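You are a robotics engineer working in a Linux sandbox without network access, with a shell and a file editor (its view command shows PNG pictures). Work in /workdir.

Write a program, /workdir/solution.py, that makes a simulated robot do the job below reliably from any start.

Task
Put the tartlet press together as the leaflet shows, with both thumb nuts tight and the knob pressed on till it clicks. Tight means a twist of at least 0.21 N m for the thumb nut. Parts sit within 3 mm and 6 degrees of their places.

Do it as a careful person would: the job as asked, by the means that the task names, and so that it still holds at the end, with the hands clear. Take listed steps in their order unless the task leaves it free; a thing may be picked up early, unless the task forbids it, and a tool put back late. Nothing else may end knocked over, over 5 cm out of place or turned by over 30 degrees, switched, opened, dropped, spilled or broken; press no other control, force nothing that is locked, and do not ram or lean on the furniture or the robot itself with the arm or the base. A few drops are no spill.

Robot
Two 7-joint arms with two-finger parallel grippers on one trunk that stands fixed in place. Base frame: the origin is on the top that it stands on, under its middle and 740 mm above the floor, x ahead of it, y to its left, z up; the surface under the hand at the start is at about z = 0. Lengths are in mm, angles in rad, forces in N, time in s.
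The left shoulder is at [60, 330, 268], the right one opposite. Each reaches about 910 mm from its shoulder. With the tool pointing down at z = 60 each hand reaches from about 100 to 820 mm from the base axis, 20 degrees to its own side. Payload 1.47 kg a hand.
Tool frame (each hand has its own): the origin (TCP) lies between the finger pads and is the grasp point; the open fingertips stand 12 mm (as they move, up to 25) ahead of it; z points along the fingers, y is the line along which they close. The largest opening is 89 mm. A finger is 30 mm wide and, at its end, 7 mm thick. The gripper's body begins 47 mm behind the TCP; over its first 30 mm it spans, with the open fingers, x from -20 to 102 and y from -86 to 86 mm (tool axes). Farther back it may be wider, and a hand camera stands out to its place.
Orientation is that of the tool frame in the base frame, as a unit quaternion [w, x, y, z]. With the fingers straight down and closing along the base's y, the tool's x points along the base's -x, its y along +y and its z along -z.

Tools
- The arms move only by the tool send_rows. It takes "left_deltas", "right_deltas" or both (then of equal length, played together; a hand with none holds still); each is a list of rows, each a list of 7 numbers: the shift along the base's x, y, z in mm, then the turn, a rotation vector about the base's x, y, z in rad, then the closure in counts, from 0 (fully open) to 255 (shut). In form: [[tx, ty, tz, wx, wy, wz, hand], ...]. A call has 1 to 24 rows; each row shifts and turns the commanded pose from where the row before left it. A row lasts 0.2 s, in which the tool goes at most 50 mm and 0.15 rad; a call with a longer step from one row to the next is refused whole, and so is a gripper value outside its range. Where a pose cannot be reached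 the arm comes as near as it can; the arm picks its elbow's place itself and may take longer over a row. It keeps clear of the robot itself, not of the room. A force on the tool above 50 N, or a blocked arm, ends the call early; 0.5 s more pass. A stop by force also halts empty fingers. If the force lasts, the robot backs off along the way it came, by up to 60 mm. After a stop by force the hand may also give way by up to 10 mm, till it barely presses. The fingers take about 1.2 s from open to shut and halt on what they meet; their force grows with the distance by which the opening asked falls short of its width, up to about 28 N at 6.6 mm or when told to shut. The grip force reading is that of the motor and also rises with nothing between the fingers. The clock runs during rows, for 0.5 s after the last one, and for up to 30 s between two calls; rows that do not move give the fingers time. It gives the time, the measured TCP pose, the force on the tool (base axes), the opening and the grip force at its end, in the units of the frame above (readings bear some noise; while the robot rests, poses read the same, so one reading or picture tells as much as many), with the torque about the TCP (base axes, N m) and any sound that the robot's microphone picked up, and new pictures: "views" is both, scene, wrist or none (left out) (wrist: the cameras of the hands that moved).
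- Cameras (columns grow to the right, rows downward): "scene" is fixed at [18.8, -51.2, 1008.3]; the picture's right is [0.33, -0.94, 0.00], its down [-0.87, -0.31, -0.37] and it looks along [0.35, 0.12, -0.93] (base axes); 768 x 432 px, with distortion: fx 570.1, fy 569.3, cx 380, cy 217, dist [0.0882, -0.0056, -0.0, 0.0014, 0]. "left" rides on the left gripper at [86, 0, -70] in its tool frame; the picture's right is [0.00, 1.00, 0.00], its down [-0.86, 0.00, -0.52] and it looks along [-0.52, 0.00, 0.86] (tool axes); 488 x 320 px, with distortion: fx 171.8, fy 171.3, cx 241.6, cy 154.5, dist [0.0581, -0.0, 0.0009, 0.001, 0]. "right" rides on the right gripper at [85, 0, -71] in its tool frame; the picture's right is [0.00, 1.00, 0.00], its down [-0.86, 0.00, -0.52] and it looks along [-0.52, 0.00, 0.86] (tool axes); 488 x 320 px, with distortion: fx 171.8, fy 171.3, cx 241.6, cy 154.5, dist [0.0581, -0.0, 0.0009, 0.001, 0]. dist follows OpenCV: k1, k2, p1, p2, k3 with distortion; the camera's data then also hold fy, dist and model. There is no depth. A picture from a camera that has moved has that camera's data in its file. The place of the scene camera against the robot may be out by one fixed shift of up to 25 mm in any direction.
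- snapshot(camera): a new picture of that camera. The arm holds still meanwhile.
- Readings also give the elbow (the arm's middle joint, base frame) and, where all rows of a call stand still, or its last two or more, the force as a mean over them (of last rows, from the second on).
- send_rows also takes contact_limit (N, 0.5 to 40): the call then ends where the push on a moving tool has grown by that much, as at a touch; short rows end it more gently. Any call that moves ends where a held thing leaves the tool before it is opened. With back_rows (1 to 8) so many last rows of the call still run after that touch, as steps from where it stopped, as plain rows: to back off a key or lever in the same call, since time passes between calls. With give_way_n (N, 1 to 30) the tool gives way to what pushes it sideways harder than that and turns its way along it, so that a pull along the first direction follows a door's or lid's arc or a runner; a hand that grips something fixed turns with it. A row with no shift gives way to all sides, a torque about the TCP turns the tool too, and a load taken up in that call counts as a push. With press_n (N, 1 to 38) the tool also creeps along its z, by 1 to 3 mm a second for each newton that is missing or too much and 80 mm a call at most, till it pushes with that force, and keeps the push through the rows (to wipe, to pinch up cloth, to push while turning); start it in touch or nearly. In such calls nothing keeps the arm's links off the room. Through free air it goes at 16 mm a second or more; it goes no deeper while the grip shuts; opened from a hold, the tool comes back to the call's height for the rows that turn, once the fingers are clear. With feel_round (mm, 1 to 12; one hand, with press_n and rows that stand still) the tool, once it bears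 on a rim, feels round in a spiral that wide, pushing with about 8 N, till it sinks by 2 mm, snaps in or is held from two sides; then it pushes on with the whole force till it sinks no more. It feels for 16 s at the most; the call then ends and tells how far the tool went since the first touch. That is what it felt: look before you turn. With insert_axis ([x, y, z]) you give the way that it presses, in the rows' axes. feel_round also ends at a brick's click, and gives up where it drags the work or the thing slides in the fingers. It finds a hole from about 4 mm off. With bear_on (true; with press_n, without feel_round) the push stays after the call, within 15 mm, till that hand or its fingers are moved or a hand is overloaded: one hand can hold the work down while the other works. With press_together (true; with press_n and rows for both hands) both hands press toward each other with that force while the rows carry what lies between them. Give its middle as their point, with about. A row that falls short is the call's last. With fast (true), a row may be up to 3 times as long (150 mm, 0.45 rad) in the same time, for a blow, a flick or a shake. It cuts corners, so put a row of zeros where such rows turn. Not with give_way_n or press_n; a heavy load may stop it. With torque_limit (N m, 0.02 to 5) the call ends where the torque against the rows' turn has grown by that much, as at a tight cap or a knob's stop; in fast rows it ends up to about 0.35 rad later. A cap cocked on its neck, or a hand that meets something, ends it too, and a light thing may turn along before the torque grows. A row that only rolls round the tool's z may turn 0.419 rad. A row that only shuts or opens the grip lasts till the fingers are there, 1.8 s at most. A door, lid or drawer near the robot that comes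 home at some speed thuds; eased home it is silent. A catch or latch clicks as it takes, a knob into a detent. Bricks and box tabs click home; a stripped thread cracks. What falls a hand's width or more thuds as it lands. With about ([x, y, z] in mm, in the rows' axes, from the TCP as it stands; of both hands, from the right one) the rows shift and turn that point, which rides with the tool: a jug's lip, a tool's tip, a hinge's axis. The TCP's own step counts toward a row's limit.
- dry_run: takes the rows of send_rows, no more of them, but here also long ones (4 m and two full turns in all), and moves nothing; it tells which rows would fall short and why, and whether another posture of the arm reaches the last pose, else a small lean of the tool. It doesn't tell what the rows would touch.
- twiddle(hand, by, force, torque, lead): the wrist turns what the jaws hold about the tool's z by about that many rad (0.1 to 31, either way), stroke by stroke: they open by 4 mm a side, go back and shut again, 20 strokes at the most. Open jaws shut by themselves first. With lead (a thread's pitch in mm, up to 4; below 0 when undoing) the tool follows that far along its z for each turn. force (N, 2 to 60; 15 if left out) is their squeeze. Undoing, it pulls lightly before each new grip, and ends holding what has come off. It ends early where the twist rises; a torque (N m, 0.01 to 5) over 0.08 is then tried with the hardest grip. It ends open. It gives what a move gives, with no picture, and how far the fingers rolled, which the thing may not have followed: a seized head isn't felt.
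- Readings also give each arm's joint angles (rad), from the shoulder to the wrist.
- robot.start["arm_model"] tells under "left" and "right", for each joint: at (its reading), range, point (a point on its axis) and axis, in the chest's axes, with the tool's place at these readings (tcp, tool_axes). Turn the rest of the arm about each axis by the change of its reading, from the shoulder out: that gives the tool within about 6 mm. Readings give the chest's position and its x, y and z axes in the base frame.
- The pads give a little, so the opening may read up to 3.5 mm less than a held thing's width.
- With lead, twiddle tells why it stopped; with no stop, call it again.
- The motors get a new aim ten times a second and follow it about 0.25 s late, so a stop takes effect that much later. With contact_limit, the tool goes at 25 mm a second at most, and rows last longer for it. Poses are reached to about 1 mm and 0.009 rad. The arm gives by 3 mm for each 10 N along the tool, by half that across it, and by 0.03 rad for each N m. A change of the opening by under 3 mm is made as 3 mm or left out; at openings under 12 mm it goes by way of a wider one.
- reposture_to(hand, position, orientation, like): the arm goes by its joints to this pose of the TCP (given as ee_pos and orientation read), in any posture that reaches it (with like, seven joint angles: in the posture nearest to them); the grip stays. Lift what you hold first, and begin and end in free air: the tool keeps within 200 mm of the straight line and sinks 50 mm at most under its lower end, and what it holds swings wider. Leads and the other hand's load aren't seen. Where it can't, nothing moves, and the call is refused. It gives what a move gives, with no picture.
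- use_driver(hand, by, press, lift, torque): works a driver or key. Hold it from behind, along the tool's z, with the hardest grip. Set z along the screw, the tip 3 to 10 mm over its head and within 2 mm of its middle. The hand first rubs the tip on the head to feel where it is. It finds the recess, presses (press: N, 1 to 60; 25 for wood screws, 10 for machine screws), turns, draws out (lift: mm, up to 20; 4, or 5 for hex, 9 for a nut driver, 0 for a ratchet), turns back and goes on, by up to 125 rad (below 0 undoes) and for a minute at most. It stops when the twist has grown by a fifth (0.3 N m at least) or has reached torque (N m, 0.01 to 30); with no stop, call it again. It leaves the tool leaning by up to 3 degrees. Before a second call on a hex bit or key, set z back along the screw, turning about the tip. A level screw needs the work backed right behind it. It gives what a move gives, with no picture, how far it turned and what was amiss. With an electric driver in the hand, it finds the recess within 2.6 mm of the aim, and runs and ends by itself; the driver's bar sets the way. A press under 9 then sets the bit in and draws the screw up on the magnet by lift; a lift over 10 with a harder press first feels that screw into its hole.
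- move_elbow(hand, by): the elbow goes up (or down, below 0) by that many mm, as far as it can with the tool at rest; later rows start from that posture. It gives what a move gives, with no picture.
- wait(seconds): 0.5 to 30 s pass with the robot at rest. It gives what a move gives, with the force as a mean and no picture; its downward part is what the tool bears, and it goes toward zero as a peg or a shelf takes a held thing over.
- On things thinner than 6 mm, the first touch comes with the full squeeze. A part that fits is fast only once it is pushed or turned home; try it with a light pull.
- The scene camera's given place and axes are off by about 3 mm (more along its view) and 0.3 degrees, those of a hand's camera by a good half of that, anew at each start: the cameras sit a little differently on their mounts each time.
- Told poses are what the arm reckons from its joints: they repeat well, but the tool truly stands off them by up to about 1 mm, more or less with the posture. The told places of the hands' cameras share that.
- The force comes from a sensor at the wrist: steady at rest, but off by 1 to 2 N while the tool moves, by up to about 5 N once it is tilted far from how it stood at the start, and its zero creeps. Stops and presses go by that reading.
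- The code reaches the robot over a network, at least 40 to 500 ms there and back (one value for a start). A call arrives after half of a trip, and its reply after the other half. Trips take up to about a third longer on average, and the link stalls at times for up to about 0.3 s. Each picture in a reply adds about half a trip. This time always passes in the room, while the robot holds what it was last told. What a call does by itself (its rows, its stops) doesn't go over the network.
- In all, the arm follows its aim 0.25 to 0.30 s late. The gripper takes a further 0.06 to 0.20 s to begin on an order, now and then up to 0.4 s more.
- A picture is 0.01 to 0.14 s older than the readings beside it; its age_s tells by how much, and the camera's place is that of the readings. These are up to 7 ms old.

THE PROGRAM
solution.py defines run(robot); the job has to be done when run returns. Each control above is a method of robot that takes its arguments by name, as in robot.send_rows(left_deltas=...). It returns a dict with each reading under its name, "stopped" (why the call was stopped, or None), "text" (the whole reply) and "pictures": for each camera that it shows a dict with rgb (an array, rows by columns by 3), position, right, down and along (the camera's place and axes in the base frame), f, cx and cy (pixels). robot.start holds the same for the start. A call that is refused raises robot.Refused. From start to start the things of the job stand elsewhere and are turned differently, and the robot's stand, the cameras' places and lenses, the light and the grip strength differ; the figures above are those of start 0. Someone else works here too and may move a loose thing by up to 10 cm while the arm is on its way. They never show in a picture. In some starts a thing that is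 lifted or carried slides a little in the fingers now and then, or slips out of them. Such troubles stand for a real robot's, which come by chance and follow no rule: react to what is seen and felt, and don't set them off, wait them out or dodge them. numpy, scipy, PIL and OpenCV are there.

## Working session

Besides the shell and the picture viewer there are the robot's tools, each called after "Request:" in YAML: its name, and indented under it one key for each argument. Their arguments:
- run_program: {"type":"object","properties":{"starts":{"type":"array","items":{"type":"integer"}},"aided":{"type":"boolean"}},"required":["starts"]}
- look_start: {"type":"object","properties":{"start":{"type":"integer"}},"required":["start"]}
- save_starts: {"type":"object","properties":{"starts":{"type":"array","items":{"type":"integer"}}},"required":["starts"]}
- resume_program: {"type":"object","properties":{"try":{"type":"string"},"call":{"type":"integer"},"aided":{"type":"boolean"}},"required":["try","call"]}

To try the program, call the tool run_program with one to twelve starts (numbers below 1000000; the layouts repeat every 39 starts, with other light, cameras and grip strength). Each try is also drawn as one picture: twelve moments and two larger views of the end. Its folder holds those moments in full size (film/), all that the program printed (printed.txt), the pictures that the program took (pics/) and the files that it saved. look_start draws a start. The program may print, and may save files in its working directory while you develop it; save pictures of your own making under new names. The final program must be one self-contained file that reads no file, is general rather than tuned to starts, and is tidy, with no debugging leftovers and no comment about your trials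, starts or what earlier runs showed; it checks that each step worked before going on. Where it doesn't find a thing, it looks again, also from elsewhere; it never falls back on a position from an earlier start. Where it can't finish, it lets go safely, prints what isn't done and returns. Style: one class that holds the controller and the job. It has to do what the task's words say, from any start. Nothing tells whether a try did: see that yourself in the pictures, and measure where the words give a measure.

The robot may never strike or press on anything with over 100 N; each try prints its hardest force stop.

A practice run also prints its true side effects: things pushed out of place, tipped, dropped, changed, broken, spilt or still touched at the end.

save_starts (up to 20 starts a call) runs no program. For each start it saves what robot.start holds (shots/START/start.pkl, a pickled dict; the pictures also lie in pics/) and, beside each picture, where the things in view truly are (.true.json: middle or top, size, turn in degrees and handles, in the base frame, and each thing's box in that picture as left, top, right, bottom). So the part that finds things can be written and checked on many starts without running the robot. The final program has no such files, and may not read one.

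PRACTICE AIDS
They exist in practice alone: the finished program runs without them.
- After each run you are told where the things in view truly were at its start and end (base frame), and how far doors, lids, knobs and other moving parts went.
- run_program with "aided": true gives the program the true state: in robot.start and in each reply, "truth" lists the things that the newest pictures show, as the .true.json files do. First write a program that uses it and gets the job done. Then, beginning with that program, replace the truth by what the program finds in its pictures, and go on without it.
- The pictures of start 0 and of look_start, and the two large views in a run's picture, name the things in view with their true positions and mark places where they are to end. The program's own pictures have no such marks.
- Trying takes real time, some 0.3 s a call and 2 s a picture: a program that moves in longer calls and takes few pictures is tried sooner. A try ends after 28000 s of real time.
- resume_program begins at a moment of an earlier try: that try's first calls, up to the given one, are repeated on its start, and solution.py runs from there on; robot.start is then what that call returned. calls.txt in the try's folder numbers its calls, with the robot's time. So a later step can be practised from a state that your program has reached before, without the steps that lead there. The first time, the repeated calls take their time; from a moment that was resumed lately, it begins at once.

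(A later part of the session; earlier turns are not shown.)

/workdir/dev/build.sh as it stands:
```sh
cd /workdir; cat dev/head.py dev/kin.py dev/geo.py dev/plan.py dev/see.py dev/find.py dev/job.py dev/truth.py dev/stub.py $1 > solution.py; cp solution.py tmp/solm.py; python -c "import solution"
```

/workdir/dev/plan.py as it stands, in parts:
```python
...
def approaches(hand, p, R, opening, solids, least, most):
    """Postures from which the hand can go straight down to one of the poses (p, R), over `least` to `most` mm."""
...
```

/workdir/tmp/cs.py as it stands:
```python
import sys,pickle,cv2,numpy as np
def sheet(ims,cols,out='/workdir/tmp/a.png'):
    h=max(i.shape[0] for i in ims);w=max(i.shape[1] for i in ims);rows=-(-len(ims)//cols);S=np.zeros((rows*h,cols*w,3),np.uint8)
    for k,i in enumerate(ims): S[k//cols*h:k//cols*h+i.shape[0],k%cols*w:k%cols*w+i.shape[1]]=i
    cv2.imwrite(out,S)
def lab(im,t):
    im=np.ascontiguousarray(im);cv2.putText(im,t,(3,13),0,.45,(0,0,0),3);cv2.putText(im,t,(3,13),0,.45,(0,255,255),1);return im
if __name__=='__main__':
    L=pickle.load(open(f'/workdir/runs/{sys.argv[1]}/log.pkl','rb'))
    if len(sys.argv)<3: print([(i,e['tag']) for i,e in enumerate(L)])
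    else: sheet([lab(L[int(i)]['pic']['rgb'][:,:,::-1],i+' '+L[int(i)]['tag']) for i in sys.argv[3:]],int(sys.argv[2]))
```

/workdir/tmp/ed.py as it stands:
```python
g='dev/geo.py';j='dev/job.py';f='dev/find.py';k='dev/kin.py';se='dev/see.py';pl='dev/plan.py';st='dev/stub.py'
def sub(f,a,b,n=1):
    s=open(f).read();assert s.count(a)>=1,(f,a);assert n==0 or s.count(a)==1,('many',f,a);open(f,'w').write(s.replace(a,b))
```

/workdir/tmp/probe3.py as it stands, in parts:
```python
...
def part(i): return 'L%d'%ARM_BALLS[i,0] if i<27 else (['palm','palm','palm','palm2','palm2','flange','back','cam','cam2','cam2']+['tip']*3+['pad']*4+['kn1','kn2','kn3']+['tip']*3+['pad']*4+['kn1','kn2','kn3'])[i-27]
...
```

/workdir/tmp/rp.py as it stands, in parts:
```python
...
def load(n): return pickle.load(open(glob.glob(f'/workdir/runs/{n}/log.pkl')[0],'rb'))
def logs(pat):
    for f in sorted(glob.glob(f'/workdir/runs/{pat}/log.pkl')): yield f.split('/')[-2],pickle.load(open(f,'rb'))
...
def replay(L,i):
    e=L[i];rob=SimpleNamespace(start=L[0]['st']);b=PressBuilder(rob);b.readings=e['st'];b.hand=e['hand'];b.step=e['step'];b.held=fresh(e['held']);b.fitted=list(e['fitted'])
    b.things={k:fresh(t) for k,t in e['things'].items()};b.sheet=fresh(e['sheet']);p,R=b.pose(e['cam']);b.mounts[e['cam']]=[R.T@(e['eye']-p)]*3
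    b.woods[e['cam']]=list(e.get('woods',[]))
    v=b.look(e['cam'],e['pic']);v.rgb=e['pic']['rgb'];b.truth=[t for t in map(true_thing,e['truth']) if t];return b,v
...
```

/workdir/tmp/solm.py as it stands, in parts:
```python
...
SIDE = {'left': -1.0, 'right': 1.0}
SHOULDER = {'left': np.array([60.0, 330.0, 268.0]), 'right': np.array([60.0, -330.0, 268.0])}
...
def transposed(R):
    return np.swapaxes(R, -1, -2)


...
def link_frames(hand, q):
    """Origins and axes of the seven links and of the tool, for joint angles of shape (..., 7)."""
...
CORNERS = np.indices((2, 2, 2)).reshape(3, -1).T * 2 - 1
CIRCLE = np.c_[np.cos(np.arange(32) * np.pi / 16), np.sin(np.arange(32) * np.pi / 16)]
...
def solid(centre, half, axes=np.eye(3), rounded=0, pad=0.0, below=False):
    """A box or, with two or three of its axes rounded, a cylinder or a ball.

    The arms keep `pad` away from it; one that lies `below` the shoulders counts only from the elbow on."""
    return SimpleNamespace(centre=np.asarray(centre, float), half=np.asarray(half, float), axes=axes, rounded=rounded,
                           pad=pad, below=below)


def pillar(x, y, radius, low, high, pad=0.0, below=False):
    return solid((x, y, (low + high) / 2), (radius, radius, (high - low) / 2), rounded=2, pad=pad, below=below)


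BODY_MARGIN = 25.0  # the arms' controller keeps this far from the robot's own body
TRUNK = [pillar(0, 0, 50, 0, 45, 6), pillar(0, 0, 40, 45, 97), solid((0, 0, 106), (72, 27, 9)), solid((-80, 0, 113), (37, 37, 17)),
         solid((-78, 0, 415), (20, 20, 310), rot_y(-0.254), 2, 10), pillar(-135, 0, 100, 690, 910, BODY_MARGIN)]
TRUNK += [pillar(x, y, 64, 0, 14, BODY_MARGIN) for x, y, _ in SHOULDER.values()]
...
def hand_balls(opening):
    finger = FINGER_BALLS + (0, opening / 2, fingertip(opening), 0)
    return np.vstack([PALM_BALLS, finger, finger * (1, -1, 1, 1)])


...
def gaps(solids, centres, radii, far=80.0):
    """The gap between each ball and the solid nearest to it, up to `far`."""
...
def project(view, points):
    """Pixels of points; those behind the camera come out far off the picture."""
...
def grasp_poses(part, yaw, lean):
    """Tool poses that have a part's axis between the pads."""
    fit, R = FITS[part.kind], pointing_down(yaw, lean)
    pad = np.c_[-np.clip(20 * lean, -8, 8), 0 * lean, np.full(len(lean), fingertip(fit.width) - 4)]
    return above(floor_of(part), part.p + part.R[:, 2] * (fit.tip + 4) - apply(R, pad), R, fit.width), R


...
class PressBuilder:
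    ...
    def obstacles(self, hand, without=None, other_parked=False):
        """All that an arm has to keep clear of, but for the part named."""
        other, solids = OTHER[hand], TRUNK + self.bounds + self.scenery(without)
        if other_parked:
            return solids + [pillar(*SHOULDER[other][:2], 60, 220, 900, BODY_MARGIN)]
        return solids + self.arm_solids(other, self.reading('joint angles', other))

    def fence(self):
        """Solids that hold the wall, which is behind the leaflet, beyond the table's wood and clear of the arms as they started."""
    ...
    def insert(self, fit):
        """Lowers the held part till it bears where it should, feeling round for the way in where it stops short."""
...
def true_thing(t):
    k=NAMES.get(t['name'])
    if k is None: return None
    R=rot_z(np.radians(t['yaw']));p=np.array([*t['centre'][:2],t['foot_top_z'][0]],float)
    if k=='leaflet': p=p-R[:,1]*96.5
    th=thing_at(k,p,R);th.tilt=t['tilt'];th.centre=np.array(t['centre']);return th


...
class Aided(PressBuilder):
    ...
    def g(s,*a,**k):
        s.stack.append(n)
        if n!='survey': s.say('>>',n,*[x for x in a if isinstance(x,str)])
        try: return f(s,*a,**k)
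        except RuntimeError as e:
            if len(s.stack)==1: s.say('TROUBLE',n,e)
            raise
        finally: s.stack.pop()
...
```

View /workdir/tmp/a.png

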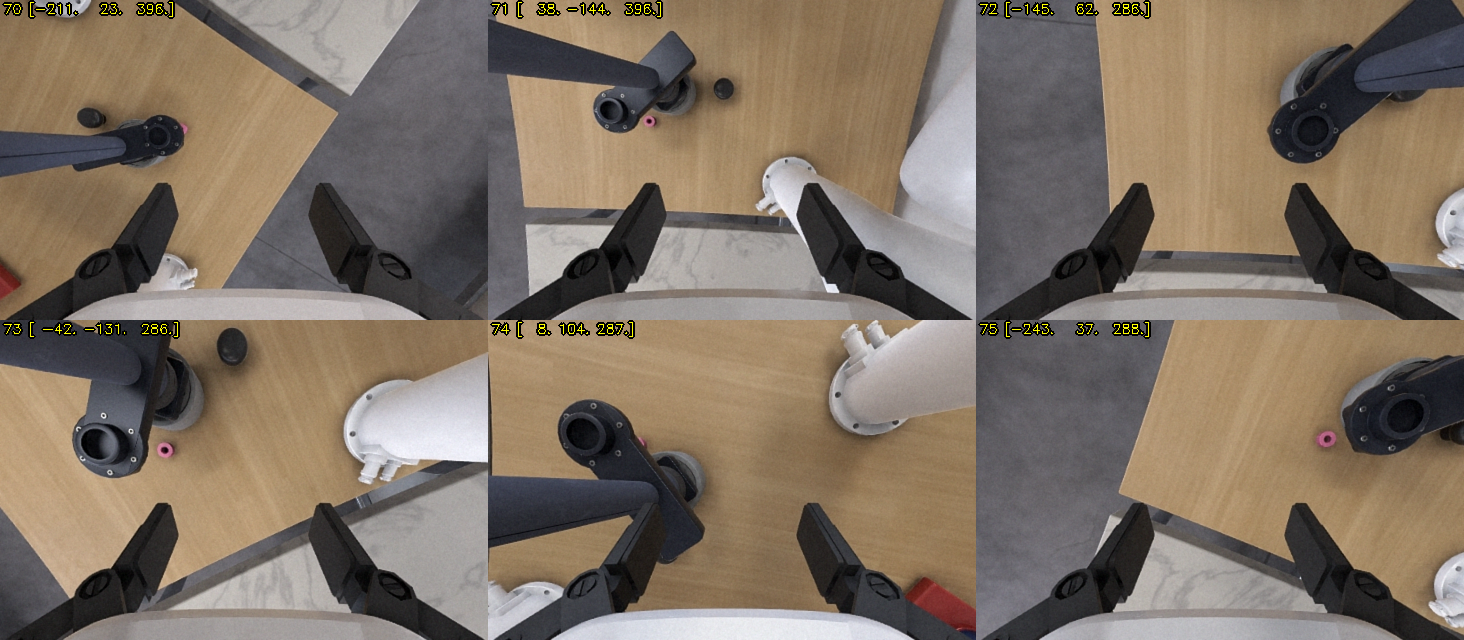

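```bash
cd /workdir && grep "leant on" runs/017_start89/notes.txt | cut -c150-420; grep -n "1610\|1609\|160[0-9]\." runs/017_start89/calls.txt | head -8 | cut -c1-330; cd tmp; python - <<'E'
from rp import *
import json,re,collections
K=collections.defaultdict(list)
def add(lay,ts):
    for t in ts:
        t=true_thing(t)
        if t and not any(u.kind==t.kind and norm(u.centre-t.centre)<30 for u in K[lay]): K[lay].append(t)
for d in glob.glob('/workdir/shots/*'):
    for f in glob.glob(d+'/**/*.true.json',recursive=True):
        J=json.load(open(f));add(int(d.split('/')[-1])%39,J if isinstance(J,list) else J.get('things',J.get('truth')))
for n,L in logs('01[4-7]*'):
    for e in L:
        if e['tag']=='survey': add(int(n.split('start')[1])%39,e['truth'])
for lay in range(39):
    c=collections.Counter(t.kind for t in K[lay]);miss=[k for k in('base','die','tin','punch','sleeve','bridge','bush','ring','nut','knob') if c[k]<(2 if k in('sleeve','nut') else 1)]
    near=[(t.kind,t.centre[:2].round().tolist()) for t in K[lay] if t.centre[0]<0 or norm(t.centre[:2])<110 or min(norm(t.centre[:2]-s[:2]) for s in SHOULDER.values())<110]
    print(lay,'MISSING',miss,near)
pickle.dump(dict(K),open('K.pkl','wb'))
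E
```

```text
nded pose is now the meas {'the right upper arm leant on something, up to 129 N': '', 'hardest press of base, trunk or arm so far': '112 N', 'stopped (right hand)': 'the arm was blocked (upper arm on something outside); the commanded pose is now the measured one'}
807:807 1603.5 s reposture_to
808:808 1604.9 s reposture_to
809:809 1610.0 s reposture_to
0 MISSING [] []
1 MISSING [] []
2 MISSING [] []
3 MISSING [] []
4 MISSING [] [('bush', [29.0, 79.0]), ('nut', [52.0, -74.0])]
5 MISSING [] []
6 MISSING [] [('sleeve', [58.0, -93.0])]
7 MISSING [] []
8 MISSING [] [('ring', [-36.0, 129.0])]
9 MISSING [] [('bush', [-90.0, 74.0])]
10 MISSING [] []
11 MISSING [] [('ring', [-81.0, -13.0])]
12 MISSING [] [('knob', [82.0, 60.0])]
13 MISSING [] []
14 MISSING [] []
15 MISSING ['die'] [('knob', [76.0, 65.0])]
16 MISSING [] []
17 MISSING [] []
18 MISSING [] []
19 MISSING [] []
20 MISSING [] []
21 MISSING ['sleeve'] [('tin', [-53.0, 581.0])]
22 MISSING [] []
23 MISSING [] []
24 MISSING [] []
25 MISSING [] []
26 MISSING [] [('bush', [-44.0, -130.0]), ('nut', [-60.0, -63.0]), ('knob', [106.0, 3.0])]
27 MISSING [] [('ring', [106.0, -15.0]), ('nut', [-52.0, -110.0])]
28 MISSING [] []
29 MISSING [] [('knob', [99.0, 42.0])]
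30 MISSING [] []
31 MISSING [] [('ring', [-142.0, -81.0]), ('nut', [-37.0, 89.0])]
32 MISSING [] [('punch', [-16.0, 563.0])]
33 MISSING ['sleeve'] []
34 MISSING [] [('nut', [101.0, 41.0])]
35 MISSING ['ring'] []
36 MISSING [] [('bush', [-68.0, -95.0]), ('knob', [-94.0, -256.0])]
37 MISSING [] []
38 MISSING ['tin'] []
```

```bash
cd /workdir && grep -E "posture off|REFUSED|CARRY|NO WAY" runs/017_start*/notes.txt | grep -v start89 | awk '{ if ($0 !~ /posture off/ || $5>0.3) print }' | sed 's#runs/017_##;s#/notes.txt##;s/  */ /g' | cut -c1-190 | head -50; cd tmp; python - <<'E'
from rp import *
Q=[]
for n,L in logs('01[57]*'):
    for e in L:
        q=np.array(e['st'][e['cam']+'_joint angles']);Q.append((e['tag'].split('/')[-1] or 'verify',n,q,link_frames(e['cam'],q)[3][0][2]))
for tag in sorted({x[0] for x in Q}):
    X=[x for x in Q if x[0]==tag and 'start89' not in x[1]];q=np.array([x[2] for x in X]);el=np.array([x[3] for x in X])
    print(tag,len(X),'elbow z',np.percentile(el,[0,1,5,50]).round(),'q6',np.percentile(q[:,5],[0,1,5,95,99,100]),'q4',np.percentile(q[:,3],[0,1,99,100]),'|q5|',np.percentile(abs(q[:,4]),[95,99,100]))
L=load('017_start89');I=[i for i,e in enumerate(L) if e['tag']=='search' and e['pic']['along'][0]<0.1][2:40:3][:9]
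sheet([lab(L[i]['pic']['rgb'][:,:,::-1],f"{i} {np.round(L[i]['eye'])}") for i in list(range(6,14))+I[:4]],4)
E
```

```text
start26:[95|17] REFUSED it found no way there; nothing moved left [1.29, -0.58, -0.82, 2.44, 1.68, -0.33, -0.96] [1.51, -0.52, -0.83, 2.45, 0.67, 0.56, -0.39]
start79:[498|51] REFUSED it found no way there; nothing moved right [0.59, 0.64, 0.53, 1.25, -0.31, 1.33, -2.29] [0.6, -0.3, 0.0, 0.6, 0.0, 0.9, -2.29]
start82:[88|18] REFUSED it found no way there; nothing moved left [0.1, -0.71, -0.37, 2.66, 2.24, -0.65, -1.72] [0.16, -0.7, 0.03, 2.81, 1.84, -0.04, -1.96]
start82:[89|18] REFUSED it found no way there; nothing moved left [0.12, -0.72, -0.17, 2.7, 1.81, -0.1, -1.77] [0.15, -0.73, 0.01, 2.73, 1.39, 0.45, -1.85]
start82:[96|18] CARRY top 389.0 off table 56.0 length 2051.0
start82:[173|28] REFUSED it found no way there; nothing moved left [0.83, -0.79, -0.35, 2.58, 2.22, -0.63, -1.39] [0.87, -0.81, -0.3, 2.72, 1.56, 0.17, -1.22]
start82:[180|28] CARRY top 416.0 off table 55.0 length 1374.0
start82:[220|33] REFUSED it found no way there; nothing moved left [-0.14, -0.58, -0.36, 2.7, -1.1, 0.24, 1.47] [-0.2, -0.62, 0.15, 2.53, -1.93, -0.55, 1.75]
start82:[220|33] REFUSED it found no way there; nothing moved left [-0.14, -0.58, -0.36, 2.7, -1.1, 0.24, 1.47] [-0.18, -0.61, -0.02, 2.59, -1.65, -0.29, 1.66]
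start82:[656|71] posture off right 0.37 [ 1.68 0.01 -0.12 2. 0.15 1.4 0.47] [1.307 0.012 0.258 1.998 0.147 1.396 0.478]
start82:[657|71] posture off right 0.37 [ 1.68 0.01 -0.12 2. 0.15 1.4 0.47] [1.307 0.01 0.257 2. 0.147 1.395 0.476]
start82:[660|71] posture off right 0.37 [ 1.68 0.01 -0.12 2. 0.15 1.4 0.47] [1.307 0.012 0.257 2. 0.147 1.395 0.476]
start83:[236|47] REFUSED it found no way there; nothing moved left [1.59, -0.56, -0.5, 2.77, 1.63, -0.11, -1.19] [1.46, -0.58, -0.61, 2.6, 0.67, 0.52, -0.89]
start83:[318|56] REFUSED it found no way there; nothing moved left [0.21, -0.51, -0.35, 2.4, 2.14, -0.88, -0.26] [0.2, -0.3, -0.18, 2.37, 1.49, -0.37, -0.15]
start83:[319|56] REFUSED it found no way there; nothing moved left [0.22, -0.49, -0.23, 2.39, 1.7, -0.45, -0.02] [0.24, -0.47, -0.13, 2.4, 1.24, -0.01, 0.22]
start83:[326|56] CARRY top 447.0 off table 83.0 length 1821.0
start83:[375|60] REFUSED it found no way there; nothing moved left [0.8, -0.72, -0.28, 2.54, 2.19, -0.84, -1.21] [0.8, -0.62, -0.06, 2.61, 1.6, -0.24, -0.83]
start83:[377|61] REFUSED it found no way there; nothing moved left [0.87, -0.66, -0.15, 2.56, 1.7, -0.5, -1.04] [1.01, -0.61, -0.08, 2.58, 1.18, -0.21, -0.86]
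start83:[384|61] CARRY top 441.0 off table 26.0 length 1703.0
start85:[94|17] REFUSED it found no way there; nothing moved left [0.08, -0.61, -0.41, 2.59, 1.87, -0.71, -1.69] [0.08, -0.46, -0.07, 2.67, 1.1, -0.13, -1.71]
start85:[94|17] REFUSED it found no way there; nothing moved left [0.08, -0.61, -0.41, 2.59, 1.87, -0.71, -1.69] [0.12, -0.64, -0.26, 2.61, 1.43, -0.22, -1.78]
start85:[102|17] CARRY top 393.0 off table 61.0 length 2036.0
start9:[118|18] REFUSED it found no way there; nothing moved left [0.75, -0.58, -0.24, 2.68, 1.52, -0.36, -1.51] [0.69, -0.63, -0.21, 2.65, 0.7, 0.41, -1.41]
start9:[118|18] REFUSED it found no way there; nothing moved left [0.75, -0.58, -0.24, 2.68, 1.52, -0.36, -1.51] [0.71, -0.61, -0.22, 2.66, 0.97, 0.16, -1.44]
start9:[681|59] REFUSED it found no way there; nothing moved right [1.18, 0.29, 0.61, 1.76, 0.23, 1.59, -2.43] [1.12, 0.17, 0.39, 1.95, -0.17, 1.44, -0.08]
start9:[760|70] posture off left 0.39 [ 1.62 0.03 0.01 1.78 -0.03 1.08 1.13] [ 1.241 0.03 0.403 1.777 -0.047 1.082 1.148]
fasten_again 14 elbow z [462. 464. 471. 550.] q6 [1.19 1.19 1.19 1.35 1.37 1.38] q4 [1.17 1.18 2.45 2.45] |q5| [0.37 0.39 0.39]
fit 468 elbow z [395. 423. 449. 545.] q6 [-1.39 -1.32  0.56  1.41  1.53  1.62] q4 [0.64 0.84 2.94 3.03] |q5| [0.62 2.76 2.85]
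search 70 elbow z [421. 443. 465. 545.] q6 [-0.97  0.09  0.68  1.8   1.88  1.97] q4 [1.26 1.26 2.92 2.94] |q5| [0.71 1.48 2.78]
set_down 32 elbow z [410. 431. 483. 546.] q6 [0.76 0.78 0.85 1.79 1.83 1.85] q4 [1.57 1.63 2.74 2.78] |q5| [0.76 0.82 0.84]
survey 206 elbow z [401. 433. 492. 554.] q6 [0.89 0.89 0.9  1.9  2.14 2.26] q4 [0.55 0.57 2.4  2.44] |q5| [0.49 0.59 0.62]
take 774 elbow z [297. 384. 449. 542.] q6 [-1.47 -1.3  -0.77  1.41  1.79  1.87] q4 [0.6  1.12 3.01 3.04] |q5| [2.64 2.79 2.86]
verify 220 elbow z [387. 425. 451. 539.] q6 [-1.39 -1.35  1.06  1.5   1.58  1.67] q4 [0.6  0.82 2.75 2.77] |q5| [0.52 2.74 2.81]
```

View /workdir/tmp/a.png

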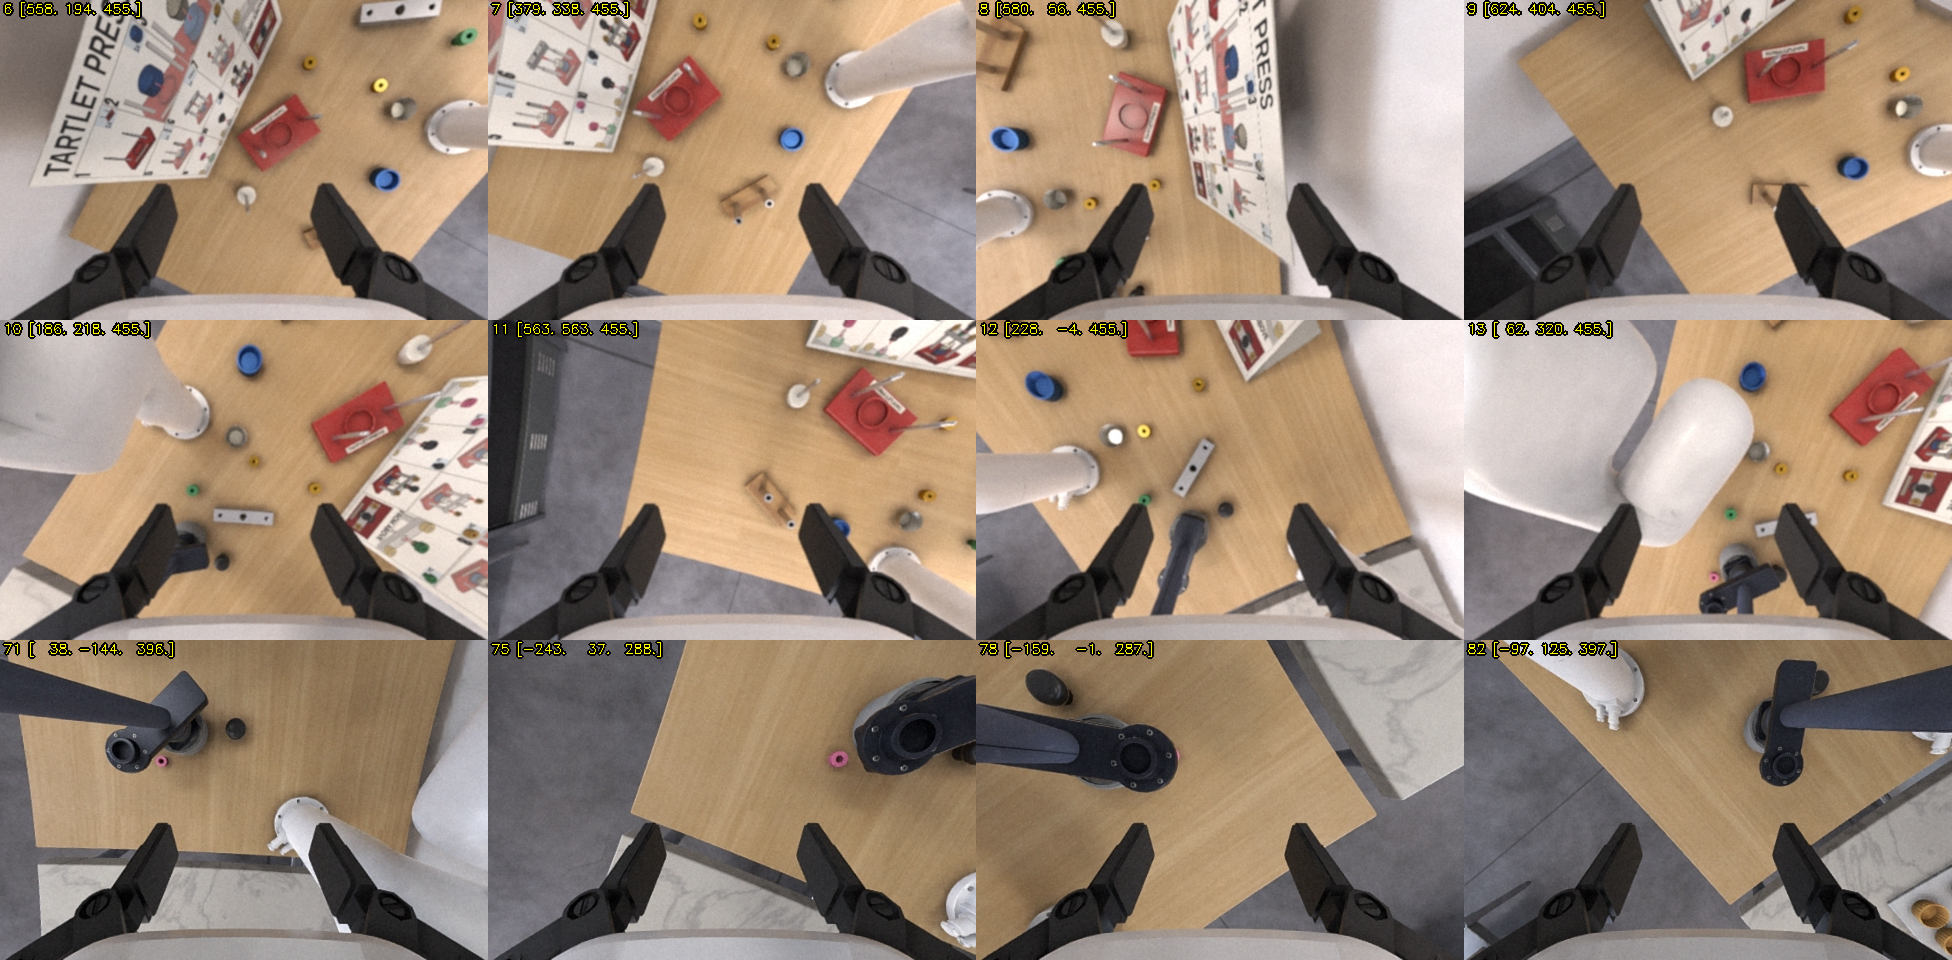

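View /workdir/runs/017_start89/film.png

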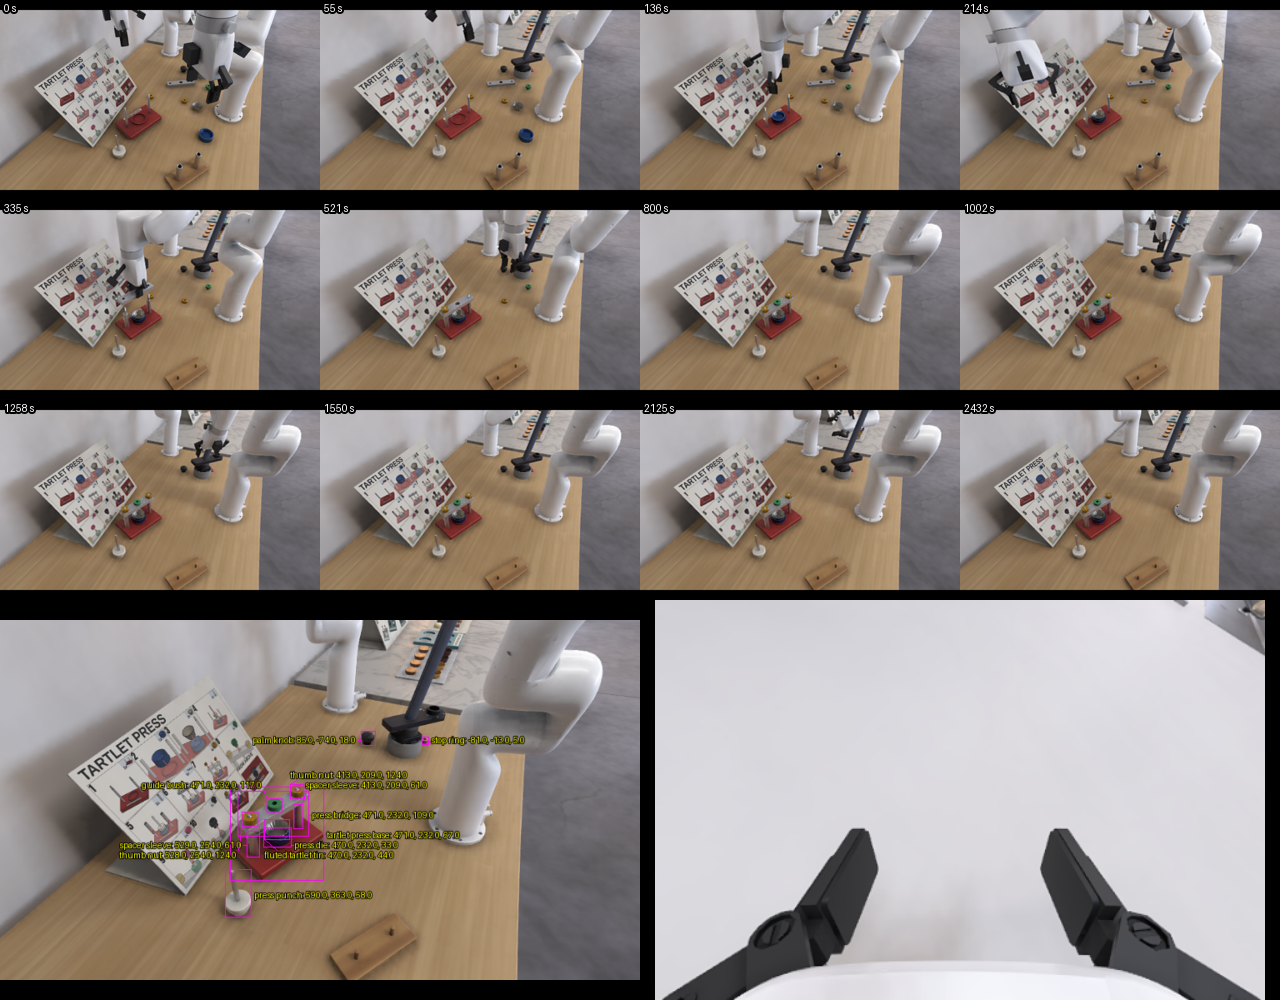

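```bash
cd /workdir/tmp && cat > e15.py <<'E'
from rp import *
L=load('017_start89');b,v=replay(L,69);b.bare[:]=False
for i in range(14): b.bare|=replay(L,i)[0].bare
b.bounds=b.fence();part=b.things['ring'];print(part.p,{k:t.p.round() for k,t in b.things.items()})
yaws=np.arange(72)*np.pi/36
for lean in np.arange(.8,1.45,.05):
    p,R=grasp_poses(part,yaws,np.full(72,lean));B=hand_balls(36)
    C=p[:,None]+B[:,:3]@transposed(R);g=gaps(TRUNK,C,B[:,3]);k=g.min(1).argmax();tab=(C[k,:,2]-B[:,3])
    print(round(lean,2),'yaw',yaws[k].round(2),'gap',g[k].min().round(1),'ball',g[k].argmin(),'table',tab[:10].min().round(1),tab[:10].argmin(),'p',p[k].round(),[ (h,len(approaches(h,p,R,36,b.obstacles(h,'ring',True),15,100))) for h in SIDE])
ims=[]
for i in (73,74,75,72):
    b,v=replay(L,i);im=cv2.resize(v.rgb[:,:,::-1],None,fx=2,fy=2,interpolation=cv2.INTER_CUBIC)
    for s in TRUNK[:4]:
        P=s.centre+(CORNERS*s.half)@s.axes.T if not s.rounded else np.vstack([np.c_[CIRCLE*s.half[0],np.full(32,z)] for z in(-s.half[2],s.half[2])])+s.centre
        for a in (project(v,P)+.5)*2: cv2.circle(im,(int(a[0]),int(a[1])),2,(0,255,0),-1)
    ims.append(im)
sheet(ims,2)
E
python e15.py
```

```text
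[-80.14 -12.9    0.  ] {'base': array([470., 231.,   0.]), 'rack': array([387., 531.,   0.]), 'knob': array([ 87., -72.,   0.]), 'ring': array([-80., -13.,   0.])}
0.8 yaw 0.0 gap -1.9 ball 7 table 44.7 6 p [-90. -13.  31.] [('left', 0), ('right', 0)]
0.85 yaw 0.0 gap -2.1 ball 7 table 39.4 6 p [-91. -13.  30.] [('left', 0), ('right', 0)]
0.9 yaw 0.0 gap -2.7 ball 7 table 33.9 6 p [-92. -13.  30.] [('left', 0), ('right', 0)]
0.95 yaw 0.0 gap -3.6 ball 7 table 28.3 6 p [-93. -13.  29.] [('left', 0), ('right', 0)]
1.0 yaw 1.48 gap -4.0 ball 14 table 22.6 6 p [-81. -26.  29.] [('left', 0), ('right', 0)]
1.05 yaw 1.31 gap -3.5 ball 12 table 16.7 6 p [-84. -27.  28.] [('left', 0), ('right', 0)]
1.1 yaw 1.13 gap -2.2 ball 7 table 10.8 6 p [-86. -27.  27.] [('left', 0), ('right', 0)]
1.15 yaw 1.05 gap -0.6 ball 7 table 4.7 6 p [-88. -27.  26.] [('left', 0), ('right', 0)]
1.2 yaw 0.96 gap 0.6 ball 7 table -1.4 6 p [-90. -27.  26.] [('left', 0), ('right', 0)]
1.25 yaw 0.0 gap 3.3 ball 7 table -7.6 6 p [-98. -13.  25.] [('left', 0), ('right', 0)]
1.3 yaw 0.0 gap 8.7 ball 7 table -13.8 6 p [-98. -13.  24.] [('left', 0), ('right', 0)]
1.35 yaw 0.0 gap 14.5 ball 7 table -20.0 6 p [-99. -13.  23.] [('left', 0), ('right', 0)]
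1.4 yaw 0.09 gap 19.6 ball 22 table -26.3 6 p [-99. -15.  22.] [('left', 0), ('right', 0)]
```

View /workdir/tmp/a.png

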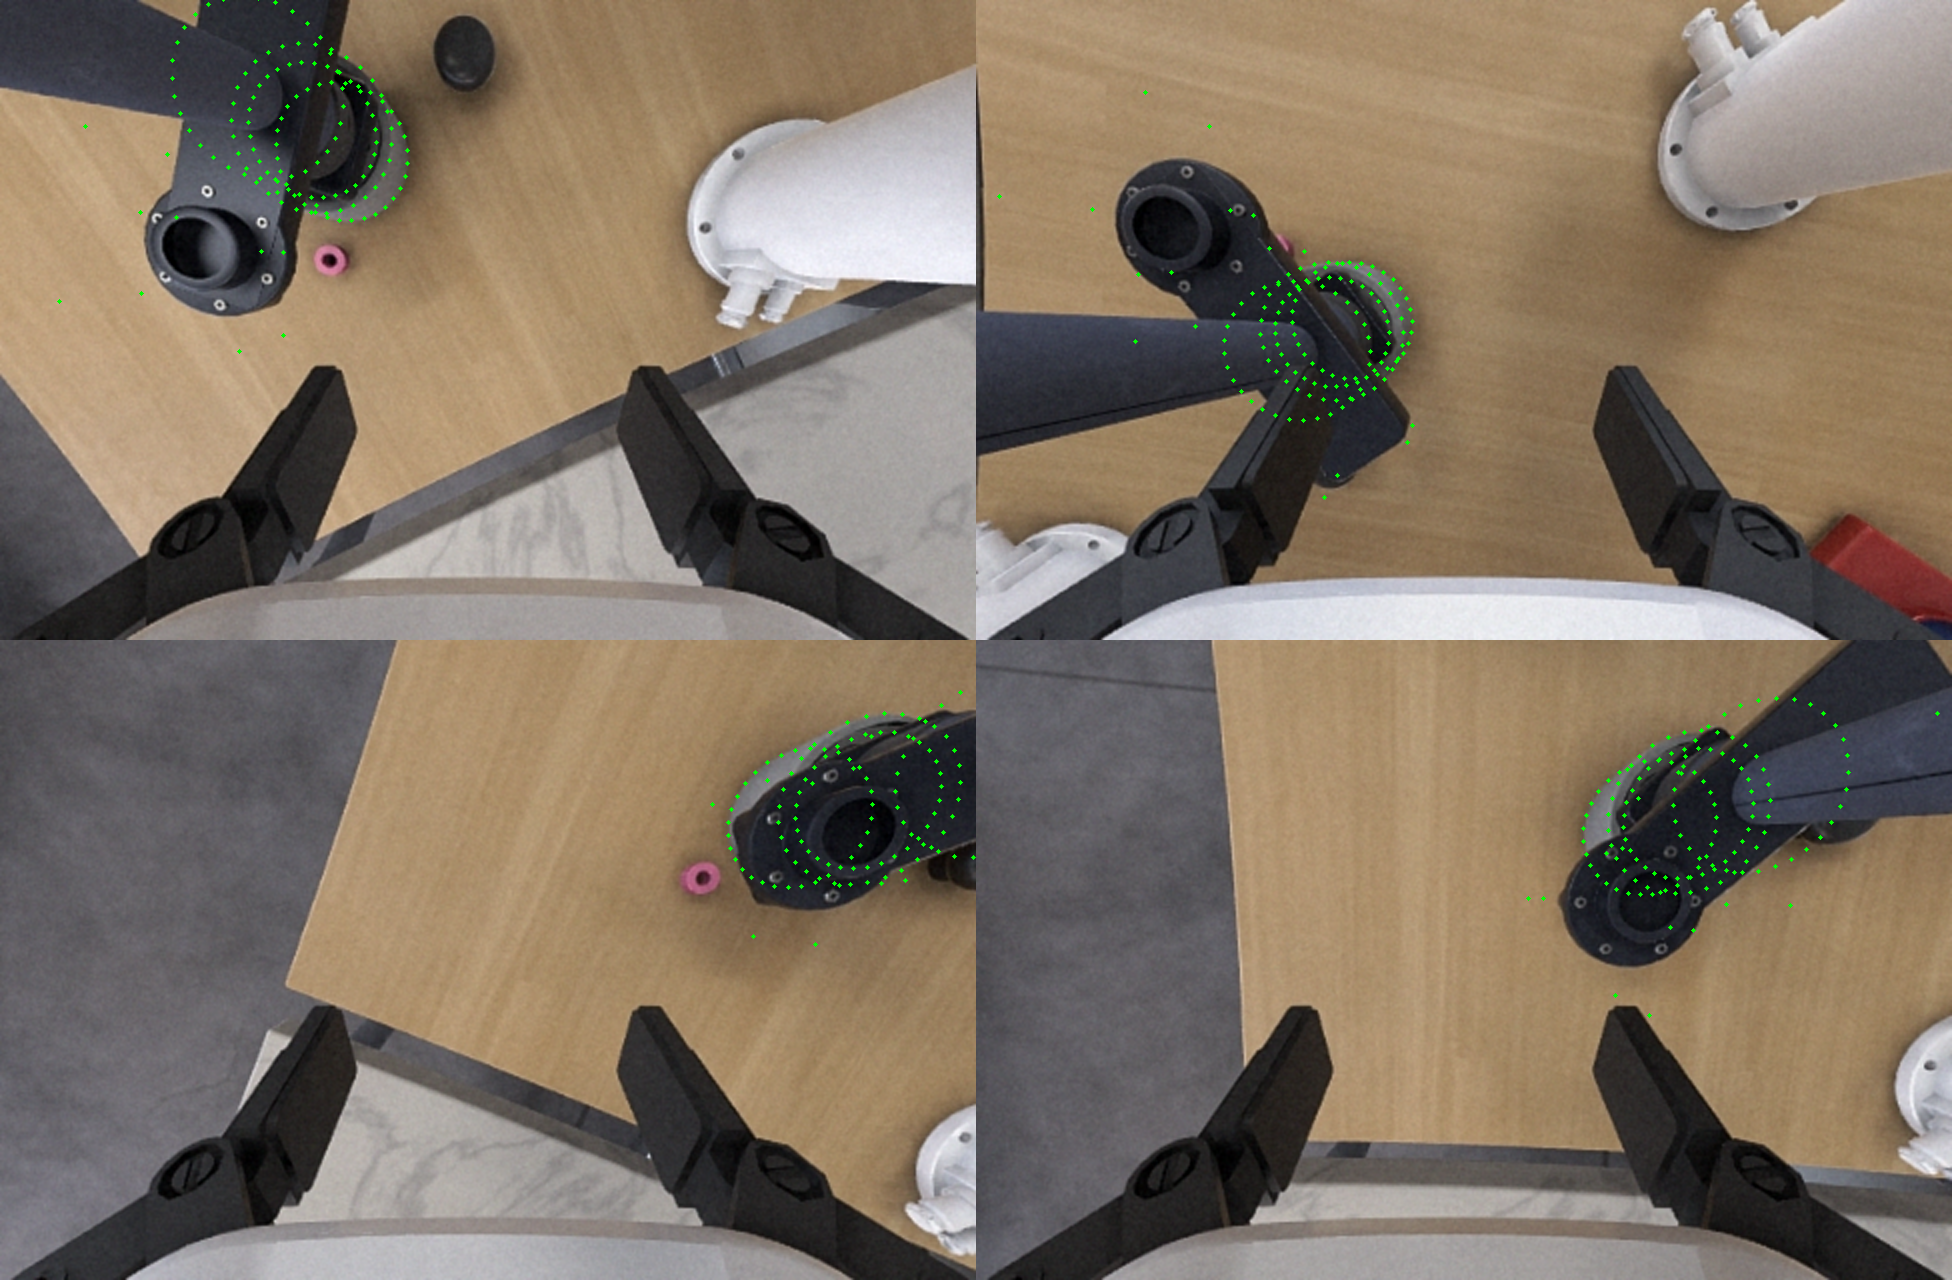

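```bash
cd /workdir && python - <<'E'
import sys;sys.path.insert(0,'tmp')
from ed import *
sub(g,"""solid((0, 0, 106), (72, 27, 9)), solid((-80, 0, 113), (37, 37, 17)),
         solid(""","""solid((0, 0, 106), (72, 27, 9)), pillar(-80, 0, 37, 96, 116),
         pillar(-80, 0, 20, 116, 132), solid(""")
E
sh dev/build.sh; cd tmp; sed -i 's/TRUNK\[:4\]/TRUNK[2:5]/' e15.py; python e15.py
```

```text
[-80.14 -12.9    0.  ] {'base': array([470., 231.,   0.]), 'rack': array([387., 531.,   0.]), 'knob': array([ 87., -72.,   0.]), 'ring': array([-80., -13.,   0.])}
0.8 yaw 0.0 gap -3.9 ball 7 table 44.7 6 p [-90. -13.  31.] [('left', 0), ('right', 0)]
0.85 yaw 1.05 gap -4.0 ball 7 table 39.4 6 p [-85. -22.  30.] [('left', 0), ('right', 0)]
0.9 yaw 0.96 gap -3.2 ball 7 table 33.9 6 p [-87. -22.  30.] [('left', 0), ('right', 0)]
0.95 yaw 0.87 gap -0.9 ball 7 table 28.3 6 p [-88. -22.  29.] [('left', 0), ('right', 0)]
1.0 yaw 0.7 gap 2.0 ball 7 table 22.6 6 p [-90. -21.  29.] [('left', 20), ('right', 96)]
1.05 yaw 0.61 gap 5.3 ball 12 table 16.7 6 p [-92. -21.  28.] [('left', 73), ('right', 216)]
1.1 yaw 0.44 gap 8.5 ball 7 table 10.8 6 p [-94. -19.  27.] [('left', 123), ('right', 238)]
1.15 yaw 0.44 gap 9.8 ball 7 table 4.7 6 p [-95. -20.  26.] [('left', 160), ('right', 225)]
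1.2 yaw 0.44 gap 11.5 ball 12 table -1.4 6 p [-95. -20.  26.] [('left', 0), ('right', 0)]
1.25 yaw 0.35 gap 14.3 ball 12 table -7.6 6 p [-96. -19.  25.] [('left', 0), ('right', 0)]
1.3 yaw 0.26 gap 17.1 ball 7 table -13.8 6 p [-98. -18.  24.] [('left', 0), ('right', 0)]
1.35 yaw 0.17 gap 20.0 ball 12 table -20.0 6 p [-99. -16.  23.] [('left', 0), ('right', 0)]
1.4 yaw 0.17 gap 20.8 ball 12 table -26.3 6 p [-99. -16.  22.] [('left', 0), ('right', 0)]
```

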